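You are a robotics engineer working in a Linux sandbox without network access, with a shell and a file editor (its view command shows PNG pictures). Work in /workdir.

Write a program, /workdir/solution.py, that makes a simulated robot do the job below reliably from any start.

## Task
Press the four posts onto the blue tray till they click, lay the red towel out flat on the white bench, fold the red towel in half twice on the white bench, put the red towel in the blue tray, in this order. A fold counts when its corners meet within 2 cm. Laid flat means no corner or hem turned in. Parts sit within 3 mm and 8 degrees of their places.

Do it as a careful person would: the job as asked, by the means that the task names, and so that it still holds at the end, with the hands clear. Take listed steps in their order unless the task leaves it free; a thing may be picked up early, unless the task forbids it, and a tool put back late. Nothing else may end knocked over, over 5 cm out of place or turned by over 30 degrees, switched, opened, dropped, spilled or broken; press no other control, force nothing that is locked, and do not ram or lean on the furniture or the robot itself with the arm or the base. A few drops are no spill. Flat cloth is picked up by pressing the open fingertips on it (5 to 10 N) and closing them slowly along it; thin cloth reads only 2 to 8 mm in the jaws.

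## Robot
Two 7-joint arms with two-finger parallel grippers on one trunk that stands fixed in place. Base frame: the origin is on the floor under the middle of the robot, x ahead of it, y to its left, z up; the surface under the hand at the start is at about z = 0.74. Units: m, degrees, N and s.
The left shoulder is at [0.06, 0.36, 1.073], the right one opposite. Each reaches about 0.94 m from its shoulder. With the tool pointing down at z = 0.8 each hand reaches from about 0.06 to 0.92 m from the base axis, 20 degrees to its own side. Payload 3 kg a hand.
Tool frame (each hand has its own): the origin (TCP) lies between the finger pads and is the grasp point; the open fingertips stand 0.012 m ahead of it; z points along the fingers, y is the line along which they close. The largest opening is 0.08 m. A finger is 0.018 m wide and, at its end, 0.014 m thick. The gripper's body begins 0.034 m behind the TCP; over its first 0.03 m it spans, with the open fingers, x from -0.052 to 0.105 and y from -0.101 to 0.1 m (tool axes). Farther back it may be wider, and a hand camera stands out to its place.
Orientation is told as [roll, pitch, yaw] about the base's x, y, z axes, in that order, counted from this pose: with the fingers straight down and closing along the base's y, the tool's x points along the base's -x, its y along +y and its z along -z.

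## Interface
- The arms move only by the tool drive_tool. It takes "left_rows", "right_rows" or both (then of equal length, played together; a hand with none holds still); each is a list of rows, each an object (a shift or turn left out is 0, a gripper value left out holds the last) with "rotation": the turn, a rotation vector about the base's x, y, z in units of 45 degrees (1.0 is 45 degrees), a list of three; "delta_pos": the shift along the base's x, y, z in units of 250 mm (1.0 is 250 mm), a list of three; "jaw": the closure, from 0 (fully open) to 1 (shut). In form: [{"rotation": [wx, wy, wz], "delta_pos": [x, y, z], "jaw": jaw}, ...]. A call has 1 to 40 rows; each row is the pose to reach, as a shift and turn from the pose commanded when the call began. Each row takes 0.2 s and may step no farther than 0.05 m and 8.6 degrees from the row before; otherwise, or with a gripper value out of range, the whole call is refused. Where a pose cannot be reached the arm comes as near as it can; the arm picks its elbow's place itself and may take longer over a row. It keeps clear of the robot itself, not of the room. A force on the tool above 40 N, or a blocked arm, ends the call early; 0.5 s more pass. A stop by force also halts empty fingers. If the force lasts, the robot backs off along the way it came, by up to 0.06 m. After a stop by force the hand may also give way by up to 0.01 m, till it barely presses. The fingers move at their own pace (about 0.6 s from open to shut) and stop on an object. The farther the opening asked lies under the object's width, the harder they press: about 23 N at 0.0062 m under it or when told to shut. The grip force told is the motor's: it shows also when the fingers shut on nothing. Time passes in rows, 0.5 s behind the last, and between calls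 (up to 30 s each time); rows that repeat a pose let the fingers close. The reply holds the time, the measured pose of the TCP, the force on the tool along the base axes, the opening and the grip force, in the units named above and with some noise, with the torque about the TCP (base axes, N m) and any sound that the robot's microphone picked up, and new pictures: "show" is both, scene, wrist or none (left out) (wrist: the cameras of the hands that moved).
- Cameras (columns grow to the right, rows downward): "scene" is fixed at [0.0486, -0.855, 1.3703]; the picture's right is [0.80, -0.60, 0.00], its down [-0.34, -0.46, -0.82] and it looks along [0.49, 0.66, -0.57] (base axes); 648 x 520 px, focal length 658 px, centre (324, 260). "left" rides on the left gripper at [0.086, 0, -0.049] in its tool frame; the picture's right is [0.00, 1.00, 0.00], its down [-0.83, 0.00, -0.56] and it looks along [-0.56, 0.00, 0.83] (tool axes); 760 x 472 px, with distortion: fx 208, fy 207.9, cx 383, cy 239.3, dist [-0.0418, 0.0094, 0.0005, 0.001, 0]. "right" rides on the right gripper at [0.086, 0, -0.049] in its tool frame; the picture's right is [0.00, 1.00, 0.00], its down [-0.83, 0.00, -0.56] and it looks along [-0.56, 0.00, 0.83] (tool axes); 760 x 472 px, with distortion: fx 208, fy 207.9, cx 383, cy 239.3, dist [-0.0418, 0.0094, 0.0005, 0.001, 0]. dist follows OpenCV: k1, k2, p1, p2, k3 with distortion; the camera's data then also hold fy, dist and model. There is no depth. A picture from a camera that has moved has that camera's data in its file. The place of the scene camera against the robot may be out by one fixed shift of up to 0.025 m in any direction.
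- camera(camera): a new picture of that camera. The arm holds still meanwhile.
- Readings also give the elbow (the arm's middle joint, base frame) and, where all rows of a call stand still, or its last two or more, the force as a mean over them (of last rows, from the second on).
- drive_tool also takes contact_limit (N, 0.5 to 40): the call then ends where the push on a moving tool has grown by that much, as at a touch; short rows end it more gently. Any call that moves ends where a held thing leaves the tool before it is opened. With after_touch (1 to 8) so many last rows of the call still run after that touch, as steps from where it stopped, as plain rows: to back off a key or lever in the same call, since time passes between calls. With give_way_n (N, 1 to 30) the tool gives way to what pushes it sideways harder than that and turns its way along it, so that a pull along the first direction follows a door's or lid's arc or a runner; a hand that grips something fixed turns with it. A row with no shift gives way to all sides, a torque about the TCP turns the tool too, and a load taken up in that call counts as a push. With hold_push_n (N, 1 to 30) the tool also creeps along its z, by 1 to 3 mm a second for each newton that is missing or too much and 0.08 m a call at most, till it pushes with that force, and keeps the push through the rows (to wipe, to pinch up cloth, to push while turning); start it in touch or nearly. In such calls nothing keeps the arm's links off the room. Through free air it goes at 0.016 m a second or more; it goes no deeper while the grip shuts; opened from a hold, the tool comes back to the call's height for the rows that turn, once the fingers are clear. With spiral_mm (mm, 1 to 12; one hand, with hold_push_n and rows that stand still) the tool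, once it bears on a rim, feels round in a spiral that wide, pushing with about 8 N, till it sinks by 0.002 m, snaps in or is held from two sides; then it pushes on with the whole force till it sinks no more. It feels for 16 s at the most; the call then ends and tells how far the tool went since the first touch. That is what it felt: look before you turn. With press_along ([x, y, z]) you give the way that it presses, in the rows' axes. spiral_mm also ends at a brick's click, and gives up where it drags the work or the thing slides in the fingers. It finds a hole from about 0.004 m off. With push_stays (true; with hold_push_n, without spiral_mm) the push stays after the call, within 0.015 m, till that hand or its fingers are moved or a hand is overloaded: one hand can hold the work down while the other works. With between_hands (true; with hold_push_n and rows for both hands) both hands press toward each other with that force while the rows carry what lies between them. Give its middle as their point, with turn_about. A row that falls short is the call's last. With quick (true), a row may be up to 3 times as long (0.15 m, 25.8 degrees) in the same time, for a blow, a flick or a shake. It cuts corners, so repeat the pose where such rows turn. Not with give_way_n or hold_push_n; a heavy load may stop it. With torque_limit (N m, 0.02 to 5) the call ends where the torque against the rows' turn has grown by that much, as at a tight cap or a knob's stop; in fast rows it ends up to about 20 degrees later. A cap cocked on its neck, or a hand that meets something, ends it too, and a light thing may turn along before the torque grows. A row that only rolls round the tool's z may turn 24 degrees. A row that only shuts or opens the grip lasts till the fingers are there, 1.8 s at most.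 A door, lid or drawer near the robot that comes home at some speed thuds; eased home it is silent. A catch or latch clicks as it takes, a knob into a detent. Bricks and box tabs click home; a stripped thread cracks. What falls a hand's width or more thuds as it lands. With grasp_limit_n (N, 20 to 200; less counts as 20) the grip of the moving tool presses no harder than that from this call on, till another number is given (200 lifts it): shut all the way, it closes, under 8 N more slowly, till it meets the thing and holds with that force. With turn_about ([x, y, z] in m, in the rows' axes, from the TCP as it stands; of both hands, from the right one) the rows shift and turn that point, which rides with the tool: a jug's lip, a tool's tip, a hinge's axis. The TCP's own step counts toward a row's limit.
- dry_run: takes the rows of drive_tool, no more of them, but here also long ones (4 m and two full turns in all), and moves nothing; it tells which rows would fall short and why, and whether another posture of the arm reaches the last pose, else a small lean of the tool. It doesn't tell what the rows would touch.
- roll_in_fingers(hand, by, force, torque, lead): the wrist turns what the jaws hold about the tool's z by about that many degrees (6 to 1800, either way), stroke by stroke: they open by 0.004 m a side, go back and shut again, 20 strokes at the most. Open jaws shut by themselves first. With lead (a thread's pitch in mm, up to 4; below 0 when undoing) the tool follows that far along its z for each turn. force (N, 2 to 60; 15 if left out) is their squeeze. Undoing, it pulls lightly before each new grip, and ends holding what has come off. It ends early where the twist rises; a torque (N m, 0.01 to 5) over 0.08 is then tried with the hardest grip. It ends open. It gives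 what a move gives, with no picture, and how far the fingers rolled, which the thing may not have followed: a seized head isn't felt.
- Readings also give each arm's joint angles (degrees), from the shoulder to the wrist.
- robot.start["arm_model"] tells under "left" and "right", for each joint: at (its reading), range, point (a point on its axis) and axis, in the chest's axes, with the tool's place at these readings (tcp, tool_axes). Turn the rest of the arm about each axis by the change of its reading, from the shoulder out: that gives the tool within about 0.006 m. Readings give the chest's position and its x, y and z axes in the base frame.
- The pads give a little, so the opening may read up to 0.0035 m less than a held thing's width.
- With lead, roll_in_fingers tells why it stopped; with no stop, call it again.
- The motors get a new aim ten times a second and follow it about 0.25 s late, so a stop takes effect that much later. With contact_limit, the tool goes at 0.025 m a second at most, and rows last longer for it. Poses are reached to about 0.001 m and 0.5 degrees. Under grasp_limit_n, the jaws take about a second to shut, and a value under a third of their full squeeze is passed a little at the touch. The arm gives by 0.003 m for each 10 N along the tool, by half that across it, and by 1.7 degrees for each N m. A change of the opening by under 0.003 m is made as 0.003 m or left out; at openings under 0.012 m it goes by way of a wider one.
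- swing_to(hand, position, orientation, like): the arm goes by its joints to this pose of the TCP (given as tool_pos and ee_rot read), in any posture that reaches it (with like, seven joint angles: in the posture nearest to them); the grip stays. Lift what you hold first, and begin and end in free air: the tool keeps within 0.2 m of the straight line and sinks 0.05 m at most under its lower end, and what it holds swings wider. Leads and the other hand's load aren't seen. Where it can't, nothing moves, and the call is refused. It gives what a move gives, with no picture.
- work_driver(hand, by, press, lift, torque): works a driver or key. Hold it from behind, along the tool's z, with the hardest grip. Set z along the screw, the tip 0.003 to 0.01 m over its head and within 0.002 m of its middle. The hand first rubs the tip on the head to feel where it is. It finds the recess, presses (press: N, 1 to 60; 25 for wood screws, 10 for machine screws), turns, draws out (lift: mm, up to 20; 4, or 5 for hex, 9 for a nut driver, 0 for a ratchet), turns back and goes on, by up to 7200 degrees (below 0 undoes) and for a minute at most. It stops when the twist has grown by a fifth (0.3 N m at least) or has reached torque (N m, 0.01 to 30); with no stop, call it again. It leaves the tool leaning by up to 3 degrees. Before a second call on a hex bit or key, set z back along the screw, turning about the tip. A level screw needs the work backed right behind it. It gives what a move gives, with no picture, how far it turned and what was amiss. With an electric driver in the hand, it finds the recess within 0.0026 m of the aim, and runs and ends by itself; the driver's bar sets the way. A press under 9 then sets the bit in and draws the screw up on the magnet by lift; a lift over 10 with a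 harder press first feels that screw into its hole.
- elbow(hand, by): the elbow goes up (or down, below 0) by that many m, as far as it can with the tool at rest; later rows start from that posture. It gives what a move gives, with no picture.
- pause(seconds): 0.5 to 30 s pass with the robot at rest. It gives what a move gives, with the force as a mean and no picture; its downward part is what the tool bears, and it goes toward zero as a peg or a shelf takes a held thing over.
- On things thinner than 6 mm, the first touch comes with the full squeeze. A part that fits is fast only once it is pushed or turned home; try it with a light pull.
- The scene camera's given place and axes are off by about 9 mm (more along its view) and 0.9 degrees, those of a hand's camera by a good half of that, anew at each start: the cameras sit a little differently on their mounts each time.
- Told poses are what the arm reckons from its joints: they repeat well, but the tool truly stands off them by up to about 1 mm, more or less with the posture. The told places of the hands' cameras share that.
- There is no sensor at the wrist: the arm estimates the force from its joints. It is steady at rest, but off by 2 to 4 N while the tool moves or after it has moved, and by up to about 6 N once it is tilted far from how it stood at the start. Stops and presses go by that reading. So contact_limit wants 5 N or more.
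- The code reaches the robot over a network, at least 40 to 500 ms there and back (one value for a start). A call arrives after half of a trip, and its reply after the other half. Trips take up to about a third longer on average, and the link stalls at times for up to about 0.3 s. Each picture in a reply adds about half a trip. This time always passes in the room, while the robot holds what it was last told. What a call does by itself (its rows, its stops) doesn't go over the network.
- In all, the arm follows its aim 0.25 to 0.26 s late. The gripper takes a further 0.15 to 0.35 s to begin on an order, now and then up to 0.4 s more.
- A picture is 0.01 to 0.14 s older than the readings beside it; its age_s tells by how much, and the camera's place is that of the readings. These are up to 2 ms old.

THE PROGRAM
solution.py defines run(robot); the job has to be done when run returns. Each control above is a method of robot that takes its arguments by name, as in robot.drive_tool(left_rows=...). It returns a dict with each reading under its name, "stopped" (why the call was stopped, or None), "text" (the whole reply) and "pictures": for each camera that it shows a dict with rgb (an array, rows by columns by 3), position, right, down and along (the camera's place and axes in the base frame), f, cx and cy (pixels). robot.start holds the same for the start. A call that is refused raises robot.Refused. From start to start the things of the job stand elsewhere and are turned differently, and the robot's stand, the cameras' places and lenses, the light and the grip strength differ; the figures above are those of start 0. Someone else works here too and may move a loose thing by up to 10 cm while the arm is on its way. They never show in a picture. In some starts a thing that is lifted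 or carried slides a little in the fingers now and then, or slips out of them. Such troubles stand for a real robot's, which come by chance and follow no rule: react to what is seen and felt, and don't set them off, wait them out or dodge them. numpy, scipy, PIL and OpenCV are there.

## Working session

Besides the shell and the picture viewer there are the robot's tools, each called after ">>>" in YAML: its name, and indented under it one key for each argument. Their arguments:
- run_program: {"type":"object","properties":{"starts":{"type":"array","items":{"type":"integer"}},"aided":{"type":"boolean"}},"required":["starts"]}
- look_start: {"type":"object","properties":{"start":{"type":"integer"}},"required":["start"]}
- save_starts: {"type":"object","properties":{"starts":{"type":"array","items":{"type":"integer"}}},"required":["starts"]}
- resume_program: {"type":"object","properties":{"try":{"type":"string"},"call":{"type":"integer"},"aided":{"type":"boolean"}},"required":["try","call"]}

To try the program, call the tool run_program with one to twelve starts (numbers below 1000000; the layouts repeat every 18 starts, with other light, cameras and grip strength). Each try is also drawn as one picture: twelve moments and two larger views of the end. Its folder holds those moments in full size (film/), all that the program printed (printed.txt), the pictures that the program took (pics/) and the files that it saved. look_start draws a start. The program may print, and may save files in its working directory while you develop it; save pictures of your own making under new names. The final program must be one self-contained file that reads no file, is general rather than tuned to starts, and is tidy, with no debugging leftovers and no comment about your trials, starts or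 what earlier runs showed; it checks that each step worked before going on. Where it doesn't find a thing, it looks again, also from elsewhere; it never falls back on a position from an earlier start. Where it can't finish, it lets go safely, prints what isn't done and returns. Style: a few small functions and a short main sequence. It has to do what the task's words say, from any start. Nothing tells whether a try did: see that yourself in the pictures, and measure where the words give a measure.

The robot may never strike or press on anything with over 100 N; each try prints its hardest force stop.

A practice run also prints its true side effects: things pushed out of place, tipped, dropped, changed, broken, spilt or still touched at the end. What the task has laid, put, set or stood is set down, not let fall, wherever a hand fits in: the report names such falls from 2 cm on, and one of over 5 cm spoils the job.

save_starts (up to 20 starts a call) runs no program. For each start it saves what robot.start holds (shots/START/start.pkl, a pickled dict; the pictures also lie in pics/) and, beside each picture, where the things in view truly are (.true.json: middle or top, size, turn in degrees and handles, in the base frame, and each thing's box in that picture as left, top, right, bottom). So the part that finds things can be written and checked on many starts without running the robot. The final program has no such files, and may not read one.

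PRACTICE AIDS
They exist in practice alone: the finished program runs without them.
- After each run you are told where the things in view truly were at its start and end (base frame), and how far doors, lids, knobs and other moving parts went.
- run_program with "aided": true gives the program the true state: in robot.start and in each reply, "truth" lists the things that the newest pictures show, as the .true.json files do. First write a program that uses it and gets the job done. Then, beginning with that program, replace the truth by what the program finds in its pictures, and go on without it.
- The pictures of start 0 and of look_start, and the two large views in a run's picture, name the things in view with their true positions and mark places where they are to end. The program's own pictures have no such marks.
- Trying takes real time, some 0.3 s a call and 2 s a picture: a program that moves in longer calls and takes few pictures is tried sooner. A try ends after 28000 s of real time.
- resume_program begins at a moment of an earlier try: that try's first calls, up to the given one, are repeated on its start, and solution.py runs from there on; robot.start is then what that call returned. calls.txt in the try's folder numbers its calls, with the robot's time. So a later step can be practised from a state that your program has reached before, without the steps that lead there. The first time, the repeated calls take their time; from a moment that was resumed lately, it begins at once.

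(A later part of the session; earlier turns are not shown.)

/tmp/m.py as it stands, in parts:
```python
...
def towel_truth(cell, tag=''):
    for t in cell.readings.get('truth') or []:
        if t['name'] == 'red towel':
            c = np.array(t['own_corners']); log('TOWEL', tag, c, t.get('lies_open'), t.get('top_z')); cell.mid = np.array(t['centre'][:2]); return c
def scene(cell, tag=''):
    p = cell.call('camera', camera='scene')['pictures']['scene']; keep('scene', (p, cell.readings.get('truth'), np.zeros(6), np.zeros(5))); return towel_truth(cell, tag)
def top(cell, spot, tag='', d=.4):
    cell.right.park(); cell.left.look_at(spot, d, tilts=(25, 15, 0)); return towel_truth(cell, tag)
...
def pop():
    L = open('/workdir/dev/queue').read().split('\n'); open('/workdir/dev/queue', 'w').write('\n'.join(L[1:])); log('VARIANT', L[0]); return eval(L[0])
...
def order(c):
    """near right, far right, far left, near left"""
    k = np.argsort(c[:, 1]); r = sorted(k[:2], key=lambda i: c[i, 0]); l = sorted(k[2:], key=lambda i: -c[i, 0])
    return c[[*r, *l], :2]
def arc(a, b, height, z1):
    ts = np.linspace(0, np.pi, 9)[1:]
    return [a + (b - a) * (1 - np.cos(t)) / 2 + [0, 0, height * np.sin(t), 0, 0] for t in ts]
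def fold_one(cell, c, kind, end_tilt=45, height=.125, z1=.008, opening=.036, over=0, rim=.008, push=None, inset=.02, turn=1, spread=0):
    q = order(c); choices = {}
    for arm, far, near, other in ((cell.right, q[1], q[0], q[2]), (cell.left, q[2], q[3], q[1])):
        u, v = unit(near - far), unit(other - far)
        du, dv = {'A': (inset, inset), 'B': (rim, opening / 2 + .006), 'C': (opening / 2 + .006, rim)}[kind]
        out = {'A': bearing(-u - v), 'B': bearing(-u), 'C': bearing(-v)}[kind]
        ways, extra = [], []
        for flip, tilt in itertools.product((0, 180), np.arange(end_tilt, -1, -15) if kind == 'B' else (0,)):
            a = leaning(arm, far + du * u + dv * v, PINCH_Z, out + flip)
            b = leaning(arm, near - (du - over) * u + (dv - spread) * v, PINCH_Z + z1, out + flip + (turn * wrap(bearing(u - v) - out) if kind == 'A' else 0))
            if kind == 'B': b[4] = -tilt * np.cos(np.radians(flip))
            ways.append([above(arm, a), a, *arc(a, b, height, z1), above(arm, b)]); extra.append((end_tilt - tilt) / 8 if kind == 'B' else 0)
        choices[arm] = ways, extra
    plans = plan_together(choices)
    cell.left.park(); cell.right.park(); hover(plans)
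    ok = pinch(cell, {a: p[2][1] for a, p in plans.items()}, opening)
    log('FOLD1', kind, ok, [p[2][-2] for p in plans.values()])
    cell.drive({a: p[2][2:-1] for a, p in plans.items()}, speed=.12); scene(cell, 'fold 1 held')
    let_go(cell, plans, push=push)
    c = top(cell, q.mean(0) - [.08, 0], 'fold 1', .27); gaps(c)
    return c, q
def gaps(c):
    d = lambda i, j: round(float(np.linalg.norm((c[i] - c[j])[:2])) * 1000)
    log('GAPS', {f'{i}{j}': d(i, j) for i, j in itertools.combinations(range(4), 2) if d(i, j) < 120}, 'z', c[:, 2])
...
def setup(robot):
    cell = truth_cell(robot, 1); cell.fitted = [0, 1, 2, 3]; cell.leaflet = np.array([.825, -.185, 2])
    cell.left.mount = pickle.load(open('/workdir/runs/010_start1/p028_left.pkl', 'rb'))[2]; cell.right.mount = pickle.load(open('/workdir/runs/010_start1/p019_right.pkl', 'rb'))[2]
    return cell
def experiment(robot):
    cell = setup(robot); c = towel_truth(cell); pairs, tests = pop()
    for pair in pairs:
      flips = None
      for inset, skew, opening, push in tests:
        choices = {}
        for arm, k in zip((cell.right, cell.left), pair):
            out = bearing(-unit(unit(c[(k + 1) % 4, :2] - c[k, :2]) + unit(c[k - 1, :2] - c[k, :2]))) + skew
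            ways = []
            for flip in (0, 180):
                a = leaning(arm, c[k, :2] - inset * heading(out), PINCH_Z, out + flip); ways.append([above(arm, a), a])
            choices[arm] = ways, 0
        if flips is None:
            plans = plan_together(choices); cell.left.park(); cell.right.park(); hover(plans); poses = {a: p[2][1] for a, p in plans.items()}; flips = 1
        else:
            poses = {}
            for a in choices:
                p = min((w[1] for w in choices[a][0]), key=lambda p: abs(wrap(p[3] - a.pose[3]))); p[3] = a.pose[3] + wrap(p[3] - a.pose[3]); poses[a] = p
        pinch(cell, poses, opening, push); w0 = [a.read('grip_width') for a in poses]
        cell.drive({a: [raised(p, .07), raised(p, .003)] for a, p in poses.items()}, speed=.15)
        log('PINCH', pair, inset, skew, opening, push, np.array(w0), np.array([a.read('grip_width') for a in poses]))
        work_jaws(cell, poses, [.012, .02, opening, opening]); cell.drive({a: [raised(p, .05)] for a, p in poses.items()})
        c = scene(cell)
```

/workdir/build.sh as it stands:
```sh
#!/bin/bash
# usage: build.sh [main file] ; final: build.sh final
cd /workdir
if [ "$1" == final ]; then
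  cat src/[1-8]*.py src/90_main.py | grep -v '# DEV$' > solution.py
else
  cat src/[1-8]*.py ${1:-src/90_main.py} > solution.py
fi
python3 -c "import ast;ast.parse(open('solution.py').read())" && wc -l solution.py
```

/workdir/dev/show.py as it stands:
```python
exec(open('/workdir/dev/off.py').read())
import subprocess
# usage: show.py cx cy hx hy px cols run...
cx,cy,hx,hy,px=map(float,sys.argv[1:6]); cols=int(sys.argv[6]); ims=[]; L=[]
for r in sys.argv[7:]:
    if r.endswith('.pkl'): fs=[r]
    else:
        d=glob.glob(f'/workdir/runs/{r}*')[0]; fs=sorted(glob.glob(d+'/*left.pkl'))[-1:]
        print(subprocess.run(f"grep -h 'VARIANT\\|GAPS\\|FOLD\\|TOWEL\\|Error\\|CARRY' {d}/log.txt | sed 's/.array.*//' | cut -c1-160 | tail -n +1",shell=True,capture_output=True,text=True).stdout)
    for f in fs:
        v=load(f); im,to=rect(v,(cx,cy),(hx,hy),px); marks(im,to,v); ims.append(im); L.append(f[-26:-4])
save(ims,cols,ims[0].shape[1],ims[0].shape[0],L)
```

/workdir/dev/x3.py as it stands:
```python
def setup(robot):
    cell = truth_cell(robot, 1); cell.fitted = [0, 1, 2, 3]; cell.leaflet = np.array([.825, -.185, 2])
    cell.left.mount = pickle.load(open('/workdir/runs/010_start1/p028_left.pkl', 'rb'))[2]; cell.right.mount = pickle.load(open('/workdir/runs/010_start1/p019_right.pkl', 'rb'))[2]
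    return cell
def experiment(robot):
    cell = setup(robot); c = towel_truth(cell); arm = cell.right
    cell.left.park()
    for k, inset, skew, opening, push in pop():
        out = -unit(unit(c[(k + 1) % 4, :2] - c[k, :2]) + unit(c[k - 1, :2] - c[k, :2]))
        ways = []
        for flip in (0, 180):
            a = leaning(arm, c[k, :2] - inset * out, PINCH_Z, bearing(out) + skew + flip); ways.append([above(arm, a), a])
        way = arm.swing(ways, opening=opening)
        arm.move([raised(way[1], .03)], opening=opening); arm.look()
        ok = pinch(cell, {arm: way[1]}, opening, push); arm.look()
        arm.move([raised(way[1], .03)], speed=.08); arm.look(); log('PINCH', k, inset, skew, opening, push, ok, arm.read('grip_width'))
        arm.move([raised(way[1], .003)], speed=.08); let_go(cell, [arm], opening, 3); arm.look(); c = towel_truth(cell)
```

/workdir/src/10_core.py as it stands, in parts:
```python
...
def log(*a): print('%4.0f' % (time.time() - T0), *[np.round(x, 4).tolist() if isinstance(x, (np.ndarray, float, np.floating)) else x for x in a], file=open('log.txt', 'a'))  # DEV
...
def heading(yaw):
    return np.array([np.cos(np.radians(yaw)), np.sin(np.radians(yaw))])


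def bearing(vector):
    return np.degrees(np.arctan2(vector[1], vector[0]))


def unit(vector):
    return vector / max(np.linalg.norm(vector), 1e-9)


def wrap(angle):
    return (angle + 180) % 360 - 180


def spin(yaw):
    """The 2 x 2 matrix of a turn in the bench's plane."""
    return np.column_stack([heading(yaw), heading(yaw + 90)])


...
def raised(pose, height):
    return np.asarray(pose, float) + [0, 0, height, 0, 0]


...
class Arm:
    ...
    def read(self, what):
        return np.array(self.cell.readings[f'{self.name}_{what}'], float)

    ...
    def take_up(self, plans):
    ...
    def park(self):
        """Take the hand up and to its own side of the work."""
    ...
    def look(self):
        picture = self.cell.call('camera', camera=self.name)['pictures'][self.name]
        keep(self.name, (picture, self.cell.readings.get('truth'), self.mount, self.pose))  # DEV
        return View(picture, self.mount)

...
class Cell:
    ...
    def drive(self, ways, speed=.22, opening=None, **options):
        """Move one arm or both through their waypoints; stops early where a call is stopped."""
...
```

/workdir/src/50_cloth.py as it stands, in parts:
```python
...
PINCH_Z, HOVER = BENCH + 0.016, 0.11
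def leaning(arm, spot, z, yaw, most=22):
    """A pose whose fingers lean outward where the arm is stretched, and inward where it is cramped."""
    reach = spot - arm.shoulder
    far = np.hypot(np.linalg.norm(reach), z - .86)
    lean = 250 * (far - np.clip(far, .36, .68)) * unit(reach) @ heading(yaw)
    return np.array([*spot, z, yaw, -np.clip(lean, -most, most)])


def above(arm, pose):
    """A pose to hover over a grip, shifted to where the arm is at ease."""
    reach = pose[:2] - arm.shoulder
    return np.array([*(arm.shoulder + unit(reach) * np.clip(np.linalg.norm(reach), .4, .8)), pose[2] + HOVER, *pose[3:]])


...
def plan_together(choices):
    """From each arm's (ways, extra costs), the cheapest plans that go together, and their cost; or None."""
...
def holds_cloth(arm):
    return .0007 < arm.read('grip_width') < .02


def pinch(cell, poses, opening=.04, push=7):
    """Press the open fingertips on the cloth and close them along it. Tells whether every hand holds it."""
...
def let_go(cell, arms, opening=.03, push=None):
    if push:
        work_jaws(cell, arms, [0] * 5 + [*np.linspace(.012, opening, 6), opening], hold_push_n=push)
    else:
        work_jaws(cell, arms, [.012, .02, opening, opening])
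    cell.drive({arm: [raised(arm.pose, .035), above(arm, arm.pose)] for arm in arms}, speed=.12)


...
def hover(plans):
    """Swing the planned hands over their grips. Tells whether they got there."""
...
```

```bash
cd /workdir; python3 - <<'E'
import re
s=open('dev/x_fold.py').read()
a=s.index('def fold_one'); b=s.index('def gaps')
s=s[:a]+'''def pinch_corners(cell, poses, outs, ks, inset, opening, skews=(20, -20, 0, 35)):
    todo = dict(poses)
    for n, skew in enumerate(skews):
        c = scene(cell) if n else None; grips = {}
        for arm, p in todo.items():
            tip = p[:2] + inset * heading(outs[arm])
            if n: tip = min(c[:, :2], key=lambda q: np.linalg.norm(q - tip))
            s = skew * arm.side
            grips[arm] = leaning(arm, tip - inset * heading(outs[arm] + s), p[2], p[3] + s)
        pinch(cell, grips, opening); log('PINCH', skew, [a.read('grip_width') for a in grips])
        todo = {a: p for a, p in todo.items() if not holds_cloth(a)}
        if not todo: return True
        cell.drive({a: [raised(a.pose, .035)] for a in todo}, opening=opening)
def fold_one(cell, c, height=.125, z1=.008, opening=.04, over=0, push=3, inset=.021, end=135, spread=0, skews=(20, -20, 0, 35), speed=.12):
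    q = order(c); choices = {}; outs = {}
    for arm, far, near, other in ((cell.right, q[1], q[0], q[2]), (cell.left, q[2], q[3], q[1])):
        u, v = unit(near - far), unit(other - far); out = outs[arm] = bearing(-u - v); turn = arm.side * (end - 45)
        ways = []
        for flip in (0, 180):
            a = leaning(arm, far - inset * heading(out), PINCH_Z, out + flip)
            b = leaning(arm, near - inset * heading(out + turn) + over * u - spread * v, PINCH_Z + z1, out + flip + turn)
            ways.append([above(arm, a), a, *arc(a, b, height, z1), above(arm, b)])
        choices[arm] = ways, 0
    plans = plan_together(choices)
    cell.left.park(); cell.right.park(); hover(plans)
    ok = pinch_corners(cell, {a: p[2][1] for a, p in plans.items()}, outs, None, inset, opening, skews)
    log('FOLD1', ok, [p[2][-2] for p in plans.values()])
    cell.drive({a: arc(a.pose, p[2][-2], height, z1) for a, p in plans.items()}, speed=speed); gaps(scene(cell, 'fold 1 held'))
    let_go(cell, plans, push=push)
    c = top(cell, q.mean(0) - [.08, 0], 'fold 1', .27); gaps(c)
    return c, q
'''+s[b:]
open('dev/x_fold.py','w').write(s)
s=open('dev/x4.py').read()
s=s[:s.index('def experiment')]+'''def experiment(robot):
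    cell = setup(robot); v = pop(); c = towel_truth(cell)
    c, q = fold_one(cell, c, **v)
'''
open('dev/x3.py','w').write(s)
E
cat dev/x_base.py dev/x_fold.py dev/x3.py > /tmp/m.py; ./build.sh /tmp/m.py
cat > dev/queue <<'E'
dict()
dict(end=110, push=None, z1=.006, skews=(35,20,0))
dict(end=160, height=.15, skews=(-20,20,0))
E
```

```text
1086 solution.py
```

>>> resume_program:
  try: "011_start1"
  call: 161
  aided: true

```text
start 1: the program ran to its end; ended at 362 s after 14 calls; force stops 0; side effects: none; picture: runs/022_start1/film.png
truly, at the start (base frame, m): blue tray middle [0.63, -0.227, 0.755], turned 88.0 degrees; yellow post middle [0.491, 0.0, 0.75], turned -133.0 degrees; yellow post middle [0.749, 0.073, 0.75], turned 139.0 degrees; yellow post middle [0.622, 0.064, 0.75], turned -41.0 degrees; yellow post middle [0.4, -0.058, 0.75], turned 81.0 degrees; red towel middle [0.621, 0.287, 0.761], its own corners [[0.538, 0.173, 0.741], [0.605, 0.211, 0.742], [0.756, 0.262, 0.741], [0.588, 0.446, 0.741]], 24% lying open; white bench top [0.693, 0.17, 0.74], turned 90.0 degrees; towel tray top [0.63, -0.227, 0.745], turned 88.0 degrees; leaflet middle [0.914, -0.182, 0.873], turned -89.0 degrees
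truly, at the end (base frame, m): blue tray middle [0.631, -0.226, 0.755], turned 88.0 degrees; yellow post middle [0.782, -0.344, 0.784], turned -139.0 degrees; yellow post middle [0.474, -0.336, 0.784], turned 48.0 degrees; yellow post middle [0.48, -0.108, 0.784], turned 119.0 degrees; yellow post middle [0.788, -0.116, 0.784], turned 138.0 degrees; red towel middle [0.493, 0.251, 0.743], its own corners [[0.43, 0.502, 0.749], [0.425, 0.509, 0.743], [0.418, 0.002, 0.744], [0.451, 0.0, 0.754]], 45% lying open; white bench top [0.693, 0.17, 0.74], turned 90.0 degrees; towel tray top [0.631, -0.226, 0.745], turned 88.0 degrees
```

>>> resume_program:
  try: "011_start1"
  call: 161
  aided: true

```text
start 1: the program ran to its end; ended at 370 s after 25 calls; force stops 1, the hardest at 40 N; side effects: none; picture: runs/023_start1/film.png
truly, at the start (base frame, m): blue tray middle [0.63, -0.227, 0.755], turned 88.0 degrees; yellow post middle [0.491, 0.0, 0.75], turned -133.0 degrees; yellow post middle [0.749, 0.073, 0.75], turned 139.0 degrees; yellow post middle [0.622, 0.064, 0.75], turned -41.0 degrees; yellow post middle [0.4, -0.058, 0.75], turned 81.0 degrees; red towel middle [0.621, 0.287, 0.761], its own corners [[0.538, 0.173, 0.741], [0.605, 0.211, 0.742], [0.756, 0.262, 0.741], [0.588, 0.446, 0.741]], 24% lying open; white bench top [0.693, 0.17, 0.74], turned 90.0 degrees; towel tray top [0.63, -0.227, 0.745], turned 88.0 degrees; leaflet middle [0.914, -0.182, 0.873], turned -89.0 degrees
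truly, at the end (base frame, m): blue tray middle [0.631, -0.226, 0.755], turned 88.0 degrees; yellow post middle [0.782, -0.344, 0.784], turned -139.0 degrees; yellow post middle [0.474, -0.336, 0.784], turned 48.0 degrees; yellow post middle [0.48, -0.108, 0.784], turned 119.0 degrees; yellow post middle [0.788, -0.116, 0.784], turned 138.0 degrees; red towel middle [0.494, 0.244, 0.743], its own corners [[0.425, 0.488, 0.76], [0.427, 0.505, 0.743], [0.42, -0.008, 0.745], [0.422, -0.004, 0.767]], 47% lying open; white bench top [0.693, 0.17, 0.74], turned 90.0 degrees; towel tray top [0.631, -0.226, 0.745], turned 88.0 degrees
```

>>> resume_program:
  try: "011_start1"
  call: 161
  aided: true

```text
start 1: the program ran to its end; ended at 363 s after 13 calls; force stops 0; side effects: none; picture: runs/024_start1/film.png
truly, at the start (base frame, m): blue tray middle [0.63, -0.227, 0.755], turned 88.0 degrees; yellow post middle [0.491, 0.0, 0.75], turned -133.0 degrees; yellow post middle [0.749, 0.073, 0.75], turned 139.0 degrees; yellow post middle [0.622, 0.064, 0.75], turned -41.0 degrees; yellow post middle [0.4, -0.058, 0.75], turned 81.0 degrees; red towel middle [0.621, 0.287, 0.761], its own corners [[0.538, 0.173, 0.741], [0.605, 0.211, 0.742], [0.756, 0.262, 0.741], [0.588, 0.446, 0.741]], 24% lying open; white bench top [0.693, 0.17, 0.74], turned 90.0 degrees; towel tray top [0.63, -0.227, 0.745], turned 88.0 degrees; leaflet middle [0.914, -0.182, 0.873], turned -89.0 degrees
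truly, at the end (base frame, m): blue tray middle [0.632, -0.227, 0.755], turned 89.0 degrees; yellow post middle [0.783, -0.345, 0.784], turned -139.0 degrees; yellow post middle [0.475, -0.338, 0.784], turned 48.0 degrees; yellow post middle [0.48, -0.11, 0.784], turned 119.0 degrees; yellow post middle [0.788, -0.117, 0.784], turned 138.0 degrees; red towel middle [0.49, 0.254, 0.744], its own corners [[0.435, 0.503, 0.745], [0.41, 0.499, 0.743], [0.424, -0.001, 0.746], [0.456, 0.008, 0.745]], 43% lying open; white bench top [0.693, 0.17, 0.74], turned 90.0 degrees; towel tray top [0.632, -0.227, 0.745], turned 89.0 degrees
```

```bash
cd /workdir; sed -i 's/GAPS\\\\|FOLD/GAPS\\\\|PINCH\\\\|FOLD/' dev/show.py; python3 dev/show.py .52 .25 .15 .3 .0008 2 022 023 024
```

```text
   1 VARIANT dict()
   1 TOWEL  [[0.762, 0.512, 0.747], [0.416, 0.498, 0.745], [0.423, -0.009, 0.749], [0.772, 0.007, 0.741]] 0.97 0.752
  23 PINCH 20 
  23 FOLD1 True 
  41 TOWEL fold 1 held [[0.419, 0.494, 0.758], [0.427, 0.51, 0.744], [0.426, -0.005, 0.74], [0.424, -0.009, 0.756]] 0.45 0.768
  41 GAPS {'01': 18, '23': 4} z [0.758, 0.744, 0.74, 0.756]
  83 TOWEL fold 1 [[0.43, 0.502, 0.749], [0.425, 0.509, 0.743], [0.418, 0.002, 0.744], [0.451, 0.0, 0.754]] 0.45 0.765
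  83 GAPS {'01': 9, '23': 33} z [0.749, 0.743, 0.744, 0.754]

   1 VARIANT dict(end=110, push=None, z1=.006, skews=(35,20,0))
   1 TOWEL  [[0.762, 0.512, 0.747], [0.416, 0.498, 0.745], [0.423, -0.009, 0.749], [0.772, 0.007, 0.741]] 0.97 0.752
  21 PINCH 35 
  26 TOWEL  [[0.762, 0.502, 0.753], [0.433, 0.512, 0.745], [0.424, 0.0, 0.746], [0.776, 0.008, 0.741]] 0.96 0.753
  42 PINCH 20 
  47 TOWEL  [[0.762, 0.502, 0.753], [0.433, 0.512, 0.745], [0.424, 0.0, 0.746], [0.776, 0.008, 0.741]] 0.96 0.753
  63 PINCH 0 
  63 FOLD1 True 
  84 TOWEL fold 1 held [[0.42, 0.486, 0.756], [0.428, 0.507, 0.743], [0.419, -0.005, 0.74], [0.422, -0.009, 0.751]] 0.46 0.758
  84 GAPS {'01': 22, '23': 5} z [0.756, 0.743, 0.74, 0.751]
 106 TOWEL fold 1 [[0.425, 0.488, 0.76], [0.427, 0.505, 0.743], [0.42, -0.008, 0.745], [0.422, -0.004, 0.767]] 0.47 0.767
 106 GAPS {'01': 17, '23': 4} z [0.76, 0.743, 0.745, 0.767]

   1 VARIANT dict(end=160, height=.15, skews=(-20,20,0))
   1 TOWEL  [[0.762, 0.512, 0.747], [0.416, 0.498, 0.745], [0.423, -0.009, 0.749], [0.772, 0.007, 0.741]] 0.97 0.752
  65 PINCH -20 
  65 FOLD1 True 
 103 TOWEL fold 1 held [[0.441, 0.498, 0.742], [0.418, 0.507, 0.741], [0.425, -0.004, 0.746], [0.446, -0.002, 0.742]] 0.43 0.766
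 103 GAPS {'01': 25, '23': 21} z [0.742, 0.741, 0.746, 0.742]
 140 TOWEL fold 1 [[0.435, 0.503, 0.745], [0.41, 0.499, 0.743], [0.424, -0.001, 0.746], [0.456, 0.008, 0.745]] 0.43 0.77
 140 GAPS {'01': 25, '23': 33} z [0.745, 0.743, 0.746, 0.745]
```

View /workdir/v/a.png

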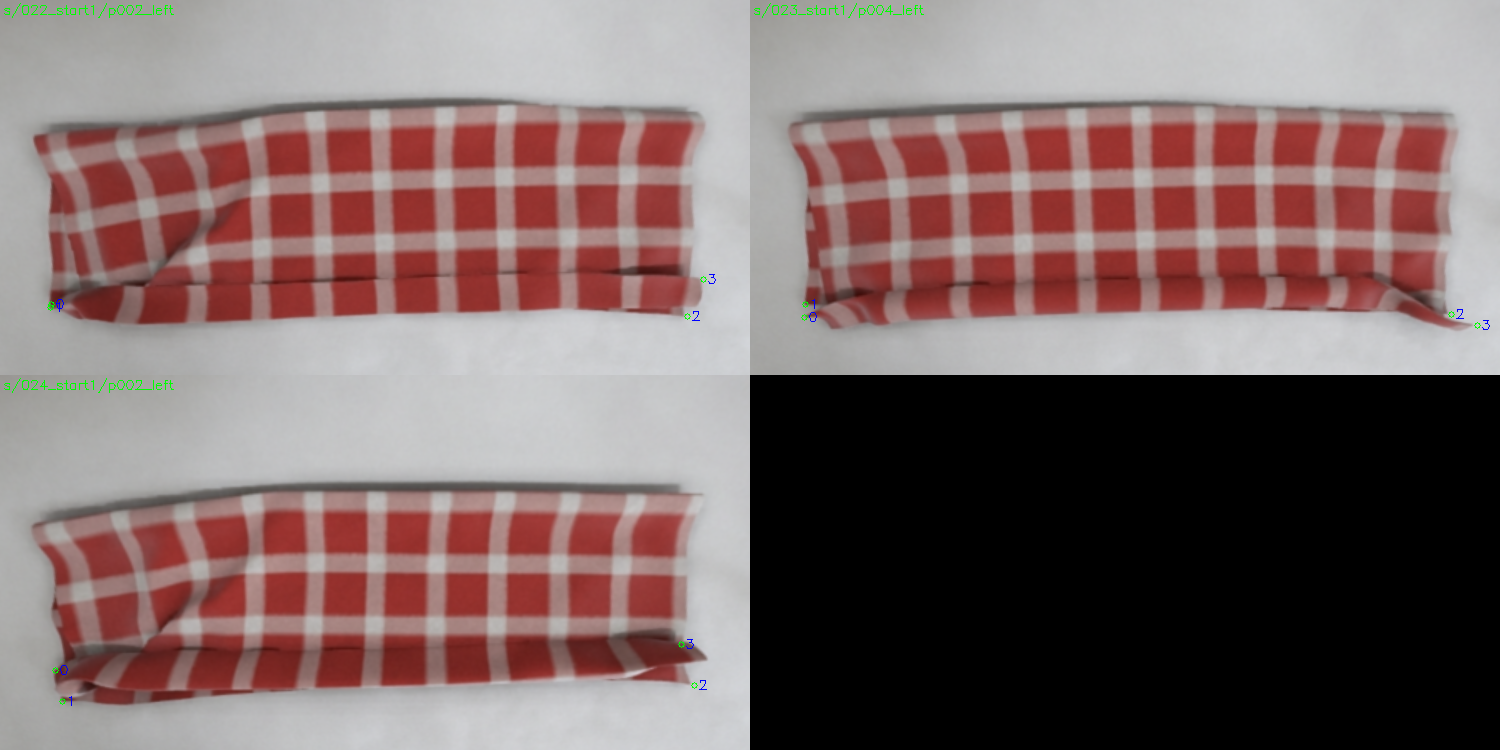

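```bash
cd /workdir; cat >> dev/x_fold.py <<'E'
def mid_fold(cell, c, opening=.04, inset=.014, way=-1, push=None, shift=0, lift=.21, speed=.12, stretch=0):
    q = order(c); choices = {}; v = unit(q[2] + q[3] - q[0] - q[1]); u = spin(-90) @ v
    x0 = .47 if way < 0 else .66
    for arm, spot in ((cell.right, (q[0] + q[1]) / 2 + inset * v + shift * u), (cell.left, (q[2] + q[3]) / 2 - inset * v + shift * u)):
        ways = []
        for flip in (0, 180):
            a = leaning(arm, spot, PINCH_Z, bearing(v) + flip); y = spot[1] + arm.side * stretch
            P = lambda back, h: leaning(arm, np.array([x0 - way * back, y]), PINCH_Z + h, a[3])
            ways.append([above(arm, a), a, raised(a, lift), P(.23, lift), P(.2, .17), P(.12, .1), P(.04, .02), P(0, .004)])
        choices[arm] = ways, 0
    plans = plan_together(choices)
    cell.left.park(); cell.right.park(); hover(plans)
    ok = pinch(cell, {a: p[2][1] for a, p in plans.items()}, opening); log('FOLD1', ok)
    cell.drive({a: p[2][2:4] for a, p in plans.items()}, speed=.15); gaps(scene(cell, 'hung'))
    cell.drive({a: p[2][4:] for a, p in plans.items()}, speed=speed); gaps(scene(cell, 'held'))
    cell.drive({a: [a.pose] for a in plans}, opening=.03); cell.drive({a: [raised(a.pose, .035), above(a, a.pose)] for a in plans}, speed=.12)
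    c = top(cell, np.array([.56, q[:, 1].mean()]), 'fold 1', .27); gaps(c)
    return c, q
def z_fold(cell, c, opening=.04, inset=.02, x0=.45, push=3, drop=.345):
    q = order(c); choices = {}; outs = {}
    for arm, near, far, other in ((cell.right, q[0], q[1], q[3]), (cell.left, q[3], q[2], q[0])):
        out = outs[arm] = bearing(unit(near - far) + unit(near - other))
        a = leaning(arm, near - inset * heading(out), PINCH_Z, out + 180); a[3] = wrap(a[3]); y = a[1]
        P = lambda x, h: leaning(arm, np.array([x0 + x, y]), PINCH_Z + h, a[3], 22 + 100 * h)
        choices[arm] = [[above(arm, a), a, P(.08, .2), P(.06, drop + .03), P(-.02, drop + .02), P(0, drop - .005), P(.15, drop - .14), P(.18, .16), P(.15, .14), P(.08, .1), P(.03, .04), P(.014, .008)]], 0
    plans = plan_together(choices)
    cell.left.park(); cell.right.park(); hover(plans)
    ok = pinch_corners(cell, {a: p[2][1] for a, p in plans.items()}, outs, None, inset, opening, (0, 20, -20)); log('FOLD1', ok)
    cell.drive({a: p[2][2:5] for a, p in plans.items()}, speed=.15); gaps(scene(cell, 'hung'))
    cell.drive({a: p[2][5:-2] for a, p in plans.items()}, speed=.12); cell.left.look(); cell.right.look(); c = scene(cell, 'half')
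    low = sorted(sorted(c, key=lambda p: p[2])[:2], key=lambda p: p[1]); ends = {}
    for (a, p), tip in zip(plans.items(), low):
        e = leaning(a, tip[:2] - inset * heading(outs[a]), PINCH_Z + .006, p[2][1][3]); ends[a] = [e + [.016, 0, .035, 0, 0], e]
    cell.drive(ends, speed=.1); gaps(scene(cell, 'held'))
    let_go(cell, plans, push=push)
    c = top(cell, np.array([.56, q[:, 1].mean()]), 'fold 1', .27); gaps(c)
    return c, q
E
python3 - <<'E'
s=open('/workdir/dev/x3.py').read()
s=s[:s.index('def experiment')]+'''def experiment(robot):
    cell = setup(robot); f, v = pop(); c = towel_truth(cell)
    f(cell, c, **v)
'''
open('/workdir/dev/x3.py','w').write(s)
E
cat dev/x_base.py dev/x_fold.py dev/x3.py > /tmp/m.py; ./build.sh /tmp/m.py
cat > dev/queue <<'E'
mid_fold, dict()
z_fold, dict()
mid_fold, dict(way=1, opening=.05, shift=.006)
E
```

```text
1123 solution.py
```

>>> resume_program:
  try: "011_start1"
  call: 161
  aided: true

```text
start 1: the program ran to its end; ended at 358 s after 15 calls; force stops 0; side effects: none; picture: runs/025_start1/film.png
truly, at the start (base frame, m): blue tray middle [0.63, -0.227, 0.755], turned 88.0 degrees; yellow post middle [0.491, 0.0, 0.75], turned -133.0 degrees; yellow post middle [0.749, 0.073, 0.75], turned 139.0 degrees; yellow post middle [0.622, 0.064, 0.75], turned -41.0 degrees; yellow post middle [0.4, -0.058, 0.75], turned 81.0 degrees; red towel middle [0.621, 0.287, 0.761], its own corners [[0.538, 0.173, 0.741], [0.605, 0.211, 0.742], [0.756, 0.262, 0.741], [0.588, 0.446, 0.741]], 24% lying open; white bench top [0.693, 0.17, 0.74], turned 90.0 degrees; towel tray top [0.63, -0.227, 0.745], turned 88.0 degrees; leaflet middle [0.914, -0.182, 0.873], turned -89.0 degrees
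truly, at the end (base frame, m): blue tray middle [0.631, -0.226, 0.755], turned 88.0 degrees; yellow post middle [0.782, -0.344, 0.784], turned -139.0 degrees; yellow post middle [0.474, -0.336, 0.784], turned 48.0 degrees; yellow post middle [0.48, -0.108, 0.784], turned 119.0 degrees; yellow post middle [0.788, -0.116, 0.784], turned 138.0 degrees; red towel middle [0.55, 0.25, 0.743], its own corners [[0.633, 0.509, 0.748], [0.626, 0.508, 0.741], [0.628, -0.008, 0.741], [0.632, 0.011, 0.743]], 50% lying open; white bench top [0.693, 0.17, 0.74], turned 90.0 degrees; towel tray top [0.631, -0.226, 0.745], turned 88.0 degrees
```

>>> resume_program:
  try: "011_start1"
  call: 161
  aided: true

```text
start 1: the program ran to its end; ended at 361 s after 19 calls; force stops 0; side effects: none; picture: runs/026_start1/film.png
truly, at the start (base frame, m): blue tray middle [0.63, -0.227, 0.755], turned 88.0 degrees; yellow post middle [0.491, 0.0, 0.75], turned -133.0 degrees; yellow post middle [0.749, 0.073, 0.75], turned 139.0 degrees; yellow post middle [0.622, 0.064, 0.75], turned -41.0 degrees; yellow post middle [0.4, -0.058, 0.75], turned 81.0 degrees; red towel middle [0.621, 0.287, 0.761], its own corners [[0.538, 0.173, 0.741], [0.605, 0.211, 0.742], [0.756, 0.262, 0.741], [0.588, 0.446, 0.741]], 24% lying open; white bench top [0.693, 0.17, 0.74], turned 90.0 degrees; towel tray top [0.63, -0.227, 0.745], turned 88.0 degrees; leaflet middle [0.914, -0.182, 0.873], turned -89.0 degrees
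truly, at the end (base frame, m): blue tray middle [0.631, -0.226, 0.755], turned 88.0 degrees; yellow post middle [0.782, -0.344, 0.784], turned -139.0 degrees; yellow post middle [0.474, -0.336, 0.784], turned 48.0 degrees; yellow post middle [0.48, -0.108, 0.784], turned 119.0 degrees; yellow post middle [0.788, -0.116, 0.784], turned 138.0 degrees; red towel middle [0.543, 0.237, 0.743], its own corners [[0.43, 0.478, 0.741], [0.424, 0.474, 0.748], [0.492, -0.019, 0.757], [0.49, -0.023, 0.746]], 50% lying open; white bench top [0.693, 0.17, 0.74], turned 90.0 degrees; towel tray top [0.631, -0.226, 0.745], turned 88.0 degrees
```

>>> resume_program:
  try: "011_start1"
  call: 161
  aided: true

```text
start 1: the program ran to its end; ended at 360 s after 15 calls; force stops 0; side effects: none; picture: runs/027_start1/film.png
truly, at the start (base frame, m): blue tray middle [0.63, -0.227, 0.755], turned 88.0 degrees; yellow post middle [0.491, 0.0, 0.75], turned -133.0 degrees; yellow post middle [0.749, 0.073, 0.75], turned 139.0 degrees; yellow post middle [0.622, 0.064, 0.75], turned -41.0 degrees; yellow post middle [0.4, -0.058, 0.75], turned 81.0 degrees; red towel middle [0.621, 0.287, 0.761], its own corners [[0.538, 0.173, 0.741], [0.605, 0.211, 0.742], [0.756, 0.262, 0.741], [0.588, 0.446, 0.741]], 24% lying open; white bench top [0.693, 0.17, 0.74], turned 90.0 degrees; towel tray top [0.63, -0.227, 0.745], turned 88.0 degrees; leaflet middle [0.914, -0.182, 0.873], turned -89.0 degrees
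truly, at the end (base frame, m): blue tray middle [0.631, -0.226, 0.755], turned 88.0 degrees; yellow post middle [0.782, -0.344, 0.784], turned -139.0 degrees; yellow post middle [0.474, -0.336, 0.784], turned 48.0 degrees; yellow post middle [0.48, -0.108, 0.784], turned 119.0 degrees; yellow post middle [0.788, -0.116, 0.784], turned 138.0 degrees; red towel middle [0.584, 0.248, 0.743], its own corners [[0.577, 0.498, 0.741], [0.493, 0.503, 0.743], [0.494, -0.013, 0.743], [0.515, 0.001, 0.742]], 54% lying open; white bench top [0.693, 0.17, 0.74], turned 90.0 degrees; towel tray top [0.631, -0.226, 0.745], turned 88.0 degrees
```

```bash
cd /workdir; python3 dev/show.py .56 .25 .17 .3 .0008 2 025 026 027
```

```text
   1 VARIANT mid_fold, dict()
   1 TOWEL  [[0.762, 0.512, 0.747], [0.416, 0.498, 0.745], [0.423, -0.009, 0.749], [0.772, 0.007, 0.741]] 0.97 0.752
  25 FOLD1 True
  41 TOWEL hung [[0.711, 0.508, 0.788], [0.688, 0.506, 0.792], [0.685, -0.007, 0.789], [0.69, 0.004, 0.789]] 0.12 0.965
  41 GAPS {'01': 23, '23': 12} z [0.788, 0.792, 0.789, 0.789]
  61 TOWEL held [[0.633, 0.509, 0.748], [0.626, 0.508, 0.741], [0.628, -0.008, 0.741], [0.632, 0.011, 0.743]] 0.49 0.762
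  61 GAPS {'01': 7, '23': 19} z [0.748, 0.741, 0.741, 0.743]
  77 TOWEL fold 1 [[0.633, 0.509, 0.748], [0.626, 0.508, 0.741], [0.628, -0.008, 0.741], [0.632, 0.011, 0.743]] 0.5 0.76
  77 GAPS {'01': 7, '23': 19} z [0.748, 0.741, 0.741, 0.743]

   1 VARIANT z_fold, dict()
   1 TOWEL  [[0.762, 0.512, 0.747], [0.416, 0.498, 0.745], [0.423, -0.009, 0.749], [0.772, 0.007, 0.741]] 0.97 0.752
  21 PINCH 0 
  21 FOLD1 True
  35 TOWEL hung [[0.379, 0.491, 0.782], [0.416, 0.497, 1.117], [0.419, -0.006, 1.13], [0.403, -0.013, 0.8]] 0.18 1.13
  35 GAPS {'01': 37, '23': 17} z [0.782, 1.117, 1.13, 0.8]
  53 TOWEL half [[0.437, 0.481, 0.741], [0.515, 0.496, 0.855], [0.52, -0.005, 0.868], [0.489, -0.017, 0.746]] 0.49 0.868
  60 TOWEL held [[0.438, 0.484, 0.741], [0.438, 0.481, 0.761], [0.494, -0.014, 0.774], [0.487, -0.023, 0.745]] 0.49 0.774
  60 GAPS {'01': 3, '23': 11} z [0.741, 0.761, 0.774, 0.745]
  81 TOWEL fold 1 [[0.43, 0.478, 0.741], [0.424, 0.474, 0.748], [0.492, -0.019, 0.757], [0.49, -0.023, 0.746]] 0.5 0.765
  81 GAPS {'01': 7, '23': 4} z [0.741, 0.748, 0.757, 0.746]

   1 VARIANT mid_fold, dict(way=1, opening=.05, shift=.006)
   1 TOWEL  [[0.762, 0.512, 0.747], [0.416, 0.498, 0.745], [0.423, -0.009, 0.749], [0.772, 0.007, 0.741]] 0.97 0.752
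  44 FOLD1 True
  64 TOWEL hung [[0.442, 0.508, 0.802], [0.41, 0.502, 0.778], [0.431, -0.012, 0.787], [0.438, 0.003, 0.802]] 0.13 0.964
  64 GAPS {'01': 33, '23': 17} z [0.802, 0.778, 0.787, 0.802]
  92 TOWEL held [[0.578, 0.498, 0.741], [0.493, 0.503, 0.743], [0.494, -0.013, 0.742], [0.515, 0.001, 0.741]] 0.53 0.763
  92 GAPS {'01': 85, '23': 25} z [0.741, 0.743, 0.742, 0.741]
 115 TOWEL fold 1 [[0.577, 0.498, 0.741], [0.493, 0.503, 0.743], [0.494, -0.013, 0.743], [0.515, 0.001, 0.742]] 0.54 0.758
 115 GAPS {'01': 84, '23': 25} z [0.741, 0.743, 0.743, 0.742]
```

View /workdir/v/a.png

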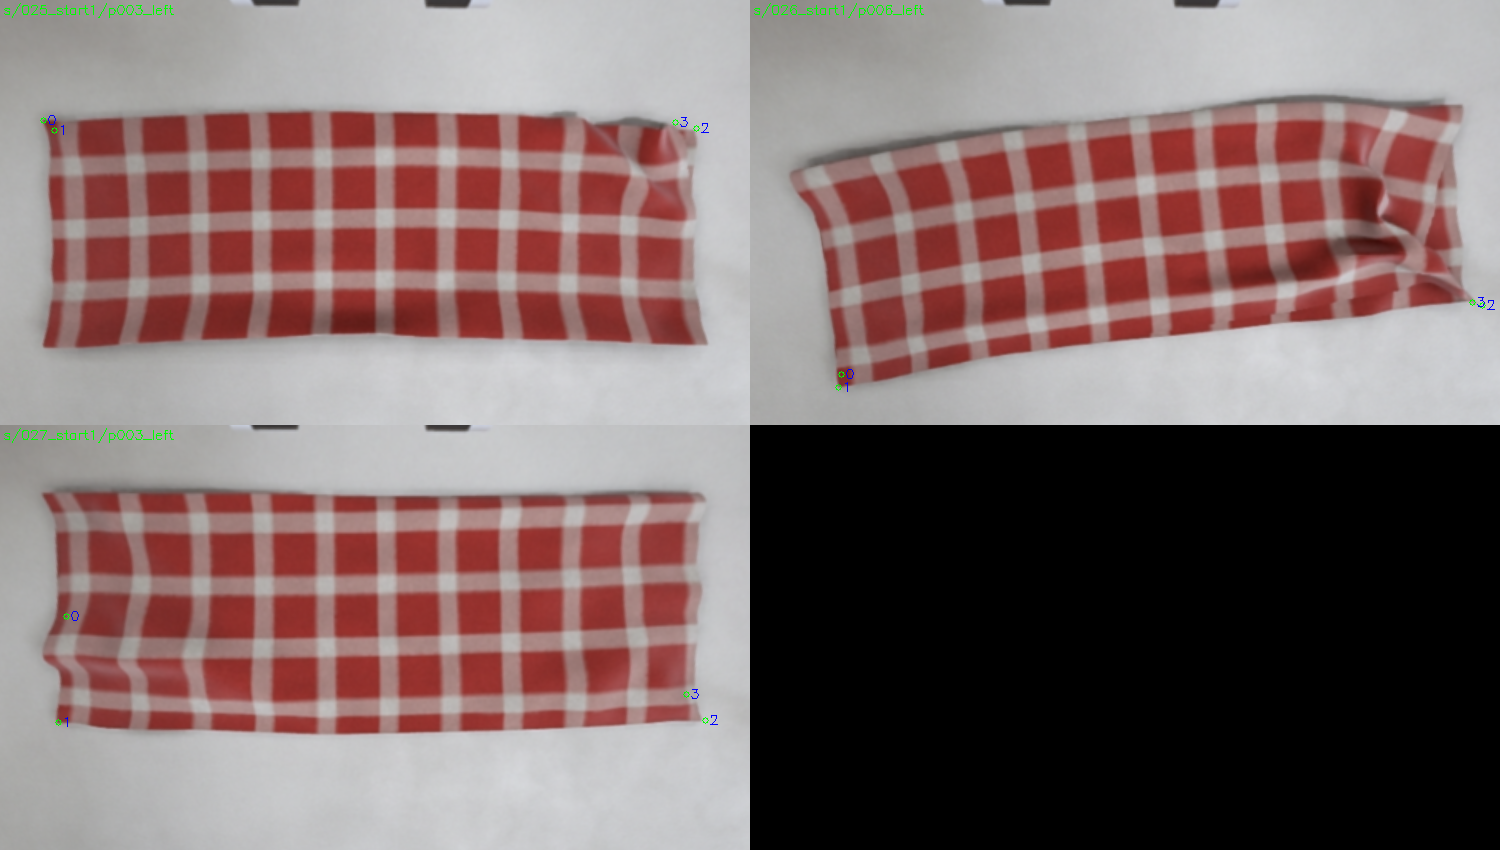

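```bash
cd /workdir; tail -3 runs/025_start1/calls.txt; cat >> dev/x_fold.py <<'E'
def trail_way(arm, end, d, yaw, length, z0=0):
    steps = [(length + .09, length + .03), (length + .06, length + .002), (length - .03, length - .04), (.045, .025), (0, .004)]
    return [leaning(arm, end - back * d, PINCH_Z + z0 + h, yaw) for back, h in steps]
def mid_two(cell, c, hands=2, opening=.04, push=7, inset=.014, yend=.0, shift=0, lean=12):
    q = order(c); left, right = q[2:].mean(0), q[:2].mean(0); v = unit(left - right); u = spin(-90) @ v; m = (left + right) / 2 + shift * v
    if (cell.mid - m) @ u > 0: u = -u
    d = np.array([0, -1.]); plans = None
    for arms in ([(cell.right, cell.left), (cell.left, cell.right)] if hands == 2 else [(cell.left,)]):
        choices = {}
        for arm, s in zip(arms, (.172 - inset, inset) if hands == 2 else (.085,)):
            spot = m - s * u; ways = []
            for yaw in ([bearing(u) + 180 * (s < .08)] if hands == 2 else [bearing(u), bearing(u) + 180]):
                a = np.array([*spot, PINCH_Z + .001, yaw, -lean * (hands == 2)])
                w = np.array([raised(a, .1), a, raised(a, .27), *trail_way(arm, np.array([spot[0], yend]), d, yaw, .245)]); w[:, 4] = a[4]; ways.append(w)
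            choices[arm] = ways, 0
        plans = plan_together(choices); log('plans', plans and [p[0] for p in plans.values()])
        if plans: break
    cell.left.park(); cell.right.park()
    for arm, plan in plans.items(): log('swing', arm.take_up([plan]) is not None)
    ok = pinch(cell, {a: p[2][1] for a, p in plans.items()}, opening, push); log('FOLD2', ok)
    cell.drive({a: p[2][2:4] for a, p in plans.items()}, speed=.12); gaps(scene(cell, 'hung'))
    cell.drive({a: p[2][4:] for a, p in plans.items()}, speed=.12); gaps(scene(cell, 'held'))
    cell.drive({a: [a.pose] for a in plans}, opening=.03); cell.drive({a: [raised(a.pose, .12)] for a in plans}, speed=.12)
    c = top(cell, np.array([m[0] - .08, yend + .12]), 'fold 2', .25); gaps(c)
    return c
E
cat dev/x_base.py dev/x_fold.py dev/x3.py > /tmp/m.py; ./build.sh /tmp/m.py
cat > dev/queue <<'E'
mid_two, dict(hands=1)
mid_two, dict(hands=2)
E
```

```text
174 353.9 s swing_to
175 357.3 s swing_to
176 357.4 s camera
1148 solution.py
```

>>> resume_program:
  try: "025_start1"
  call: 176
  aided: true

```text
start 1: the program ran to its end; ended at 387 s after 13 calls; force stops 0; side effects: none; picture: runs/028_start1/film.png
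truly, at the start (base frame, m): blue tray middle [0.63, -0.227, 0.755], turned 88.0 degrees; yellow post middle [0.491, 0.0, 0.75], turned -133.0 degrees; yellow post middle [0.749, 0.073, 0.75], turned 139.0 degrees; yellow post middle [0.622, 0.064, 0.75], turned -41.0 degrees; yellow post middle [0.4, -0.058, 0.75], turned 81.0 degrees; red towel middle [0.621, 0.287, 0.761], its own corners [[0.538, 0.173, 0.741], [0.605, 0.211, 0.742], [0.756, 0.262, 0.741], [0.588, 0.446, 0.741]], 24% lying open; white bench top [0.693, 0.17, 0.74], turned 90.0 degrees; towel tray top [0.63, -0.227, 0.745], turned 88.0 degrees; leaflet middle [0.914, -0.182, 0.873], turned -89.0 degrees
truly, at the end (base frame, m): blue tray middle [0.631, -0.226, 0.755], turned 88.0 degrees; yellow post middle [0.782, -0.344, 0.784], turned -139.0 degrees; yellow post middle [0.474, -0.336, 0.784], turned 48.0 degrees; yellow post middle [0.48, -0.108, 0.784], turned 119.0 degrees; yellow post middle [0.788, -0.116, 0.784], turned 138.0 degrees; red towel middle [0.519, 0.149, 0.754], its own corners [[0.565, 0.253, 0.752], [0.537, 0.245, 0.742], [0.471, 0.209, 0.742], [0.538, 0.209, 0.744]], 27% lying open; white bench top [0.693, 0.17, 0.74], turned 90.0 degrees; towel tray top [0.631, -0.226, 0.745], turned 88.0 degrees; leaflet middle [0.914, -0.182, 0.873], turned -89.0 degrees
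```

>>> resume_program:
  try: "025_start1"
  call: 176
  aided: true

```text
start 1: the program ran to its end; ended at 362 s after 1 calls; force stops 0; side effects: none; picture: runs/029_start1/film.png
truly, at the start (base frame, m): blue tray middle [0.63, -0.227, 0.755], turned 88.0 degrees; yellow post middle [0.491, 0.0, 0.75], turned -133.0 degrees; yellow post middle [0.749, 0.073, 0.75], turned 139.0 degrees; yellow post middle [0.622, 0.064, 0.75], turned -41.0 degrees; yellow post middle [0.4, -0.058, 0.75], turned 81.0 degrees; red towel middle [0.621, 0.287, 0.761], its own corners [[0.538, 0.173, 0.741], [0.605, 0.211, 0.742], [0.756, 0.262, 0.741], [0.588, 0.446, 0.741]], 24% lying open; white bench top [0.693, 0.17, 0.74], turned 90.0 degrees; towel tray top [0.63, -0.227, 0.745], turned 88.0 degrees; leaflet middle [0.914, -0.182, 0.873], turned -89.0 degrees
truly, at the end (base frame, m): blue tray middle [0.631, -0.226, 0.755], turned 88.0 degrees; yellow post middle [0.782, -0.344, 0.784], turned -139.0 degrees; yellow post middle [0.474, -0.336, 0.784], turned 48.0 degrees; yellow post middle [0.48, -0.108, 0.784], turned 119.0 degrees; yellow post middle [0.788, -0.116, 0.784], turned 138.0 degrees; red towel middle [0.55, 0.25, 0.743], its own corners [[0.633, 0.509, 0.748], [0.626, 0.508, 0.741], [0.628, -0.008, 0.741], [0.632, 0.011, 0.743]], 50% lying open; white bench top [0.693, 0.17, 0.74], turned 90.0 degrees; towel tray top [0.631, -0.226, 0.745], turned 88.0 degrees
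FAILED
```

```bash
cd /workdir; python3 dev/show.py .55 .13 .15 .2 .0006 2 028 029; grep -h " t " runs/028*/log.txt runs/029*/log.txt | cut -c1-190 | grep -v "w 0.0[34]"
```

```text
  93 VARIANT mid_two, dict(hands=1)
  93 TOWEL  [[0.633, 0.509, 0.748], [0.626, 0.508, 0.741], [0.628, -0.008, 0.741], [0.632, 0.011, 0.743]] 0.5 0.76
 130 FOLD2 True
 149 TOWEL hung [[0.561, 0.36, 0.753], [0.557, 0.332, 0.741], [0.472, 0.239, 0.741], [0.538, 0.28, 0.763]] 0.12 1.027
 149 GAPS {'01': 28, '03': 83, '13': 55, '23': 78} z [0.753, 0.741, 0.741, 0.763]
 171 TOWEL held [[0.565, 0.252, 0.752], [0.537, 0.245, 0.742], [0.471, 0.209, 0.743], [0.538, 0.209, 0.744]] 0.27 0.786
 171 GAPS {'01': 29, '02': 103, '03': 51, '12': 75, '13': 36, '23': 67} z [0.752, 0.742, 0.743, 0.744]
 187 TOWEL fold 2 [[0.565, 0.253, 0.752], [0.537, 0.245, 0.742], [0.471, 0.209, 0.742], [0.538, 0.209, 0.744]] 0.27 0.786
 187 GAPS {'01': 29, '02': 104, '03': 52, '12': 75, '13': 36, '23': 67} z [0.752, 0.742, 0.742, 0.744]

   1 VARIANT mid_two, dict(hands=2)
   1 TOWEL  [[0.633, 0.509, 0.748], [0.626, 0.508, 0.741], [0.628, -0.008, 0.741], [0.632, 0.011, 0.743]] 0.5 0.76
AttributeError: 'NoneType' object has no attribute 'items'

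 130   t 372.5 left [0.5457, 0.2552, 0.7545, 0.3, 0.0] F [1.8, -0.4, 7.0] w 0.0018 11.2 q [19.0, 29.0, -6.0, 135.0, 9.0, 16.0, 6.0]
 148   t 377.1 left [0.5435, 0.3347, 1.0285, -0.2, 0.2] F [0.5, 0.7, -0.8] w 0.0018 11.0 q [16.0, -8.0, -13.0, 134.0, -2.0, 54.0, 4.0]
 170   t 382.0 left [0.5447, -0.0002, 0.7604, -0.1, -0.3] F [1.7, 0.6, -1.0] w 0.0018 11.0 q [38.0, 39.0, -2.0, 113.0, 2.0, 28.0, 36.0]
 177   t 383.5 left [0.5459, -0.0004, 0.7608, -0.2, -0.1] F [1.1, 0.2, -0.9] w 0.0299 0.1 q [38.0, 39.0, -1.0, 113.0, 2.0, 28.0, 35.0]
 184   t 385.1 left [0.5455, -0.0007, 0.8808, -0.2, -0.4] F [1.2, 0.1, -1.4] w 0.0299 0.1 q [38.0, 24.0, -2.0, 116.0, 1.0, 40.0, 36.0]
 186   t 386.8 left [0.6235, 0.1197, 0.9076, 0.2, 24.9] F [2.3, -0.1, -0.7] w 0.0299 0.0 q [7.0, 37.0, 16.0, 89.0, -0.0, 78.0, 23.0]
```

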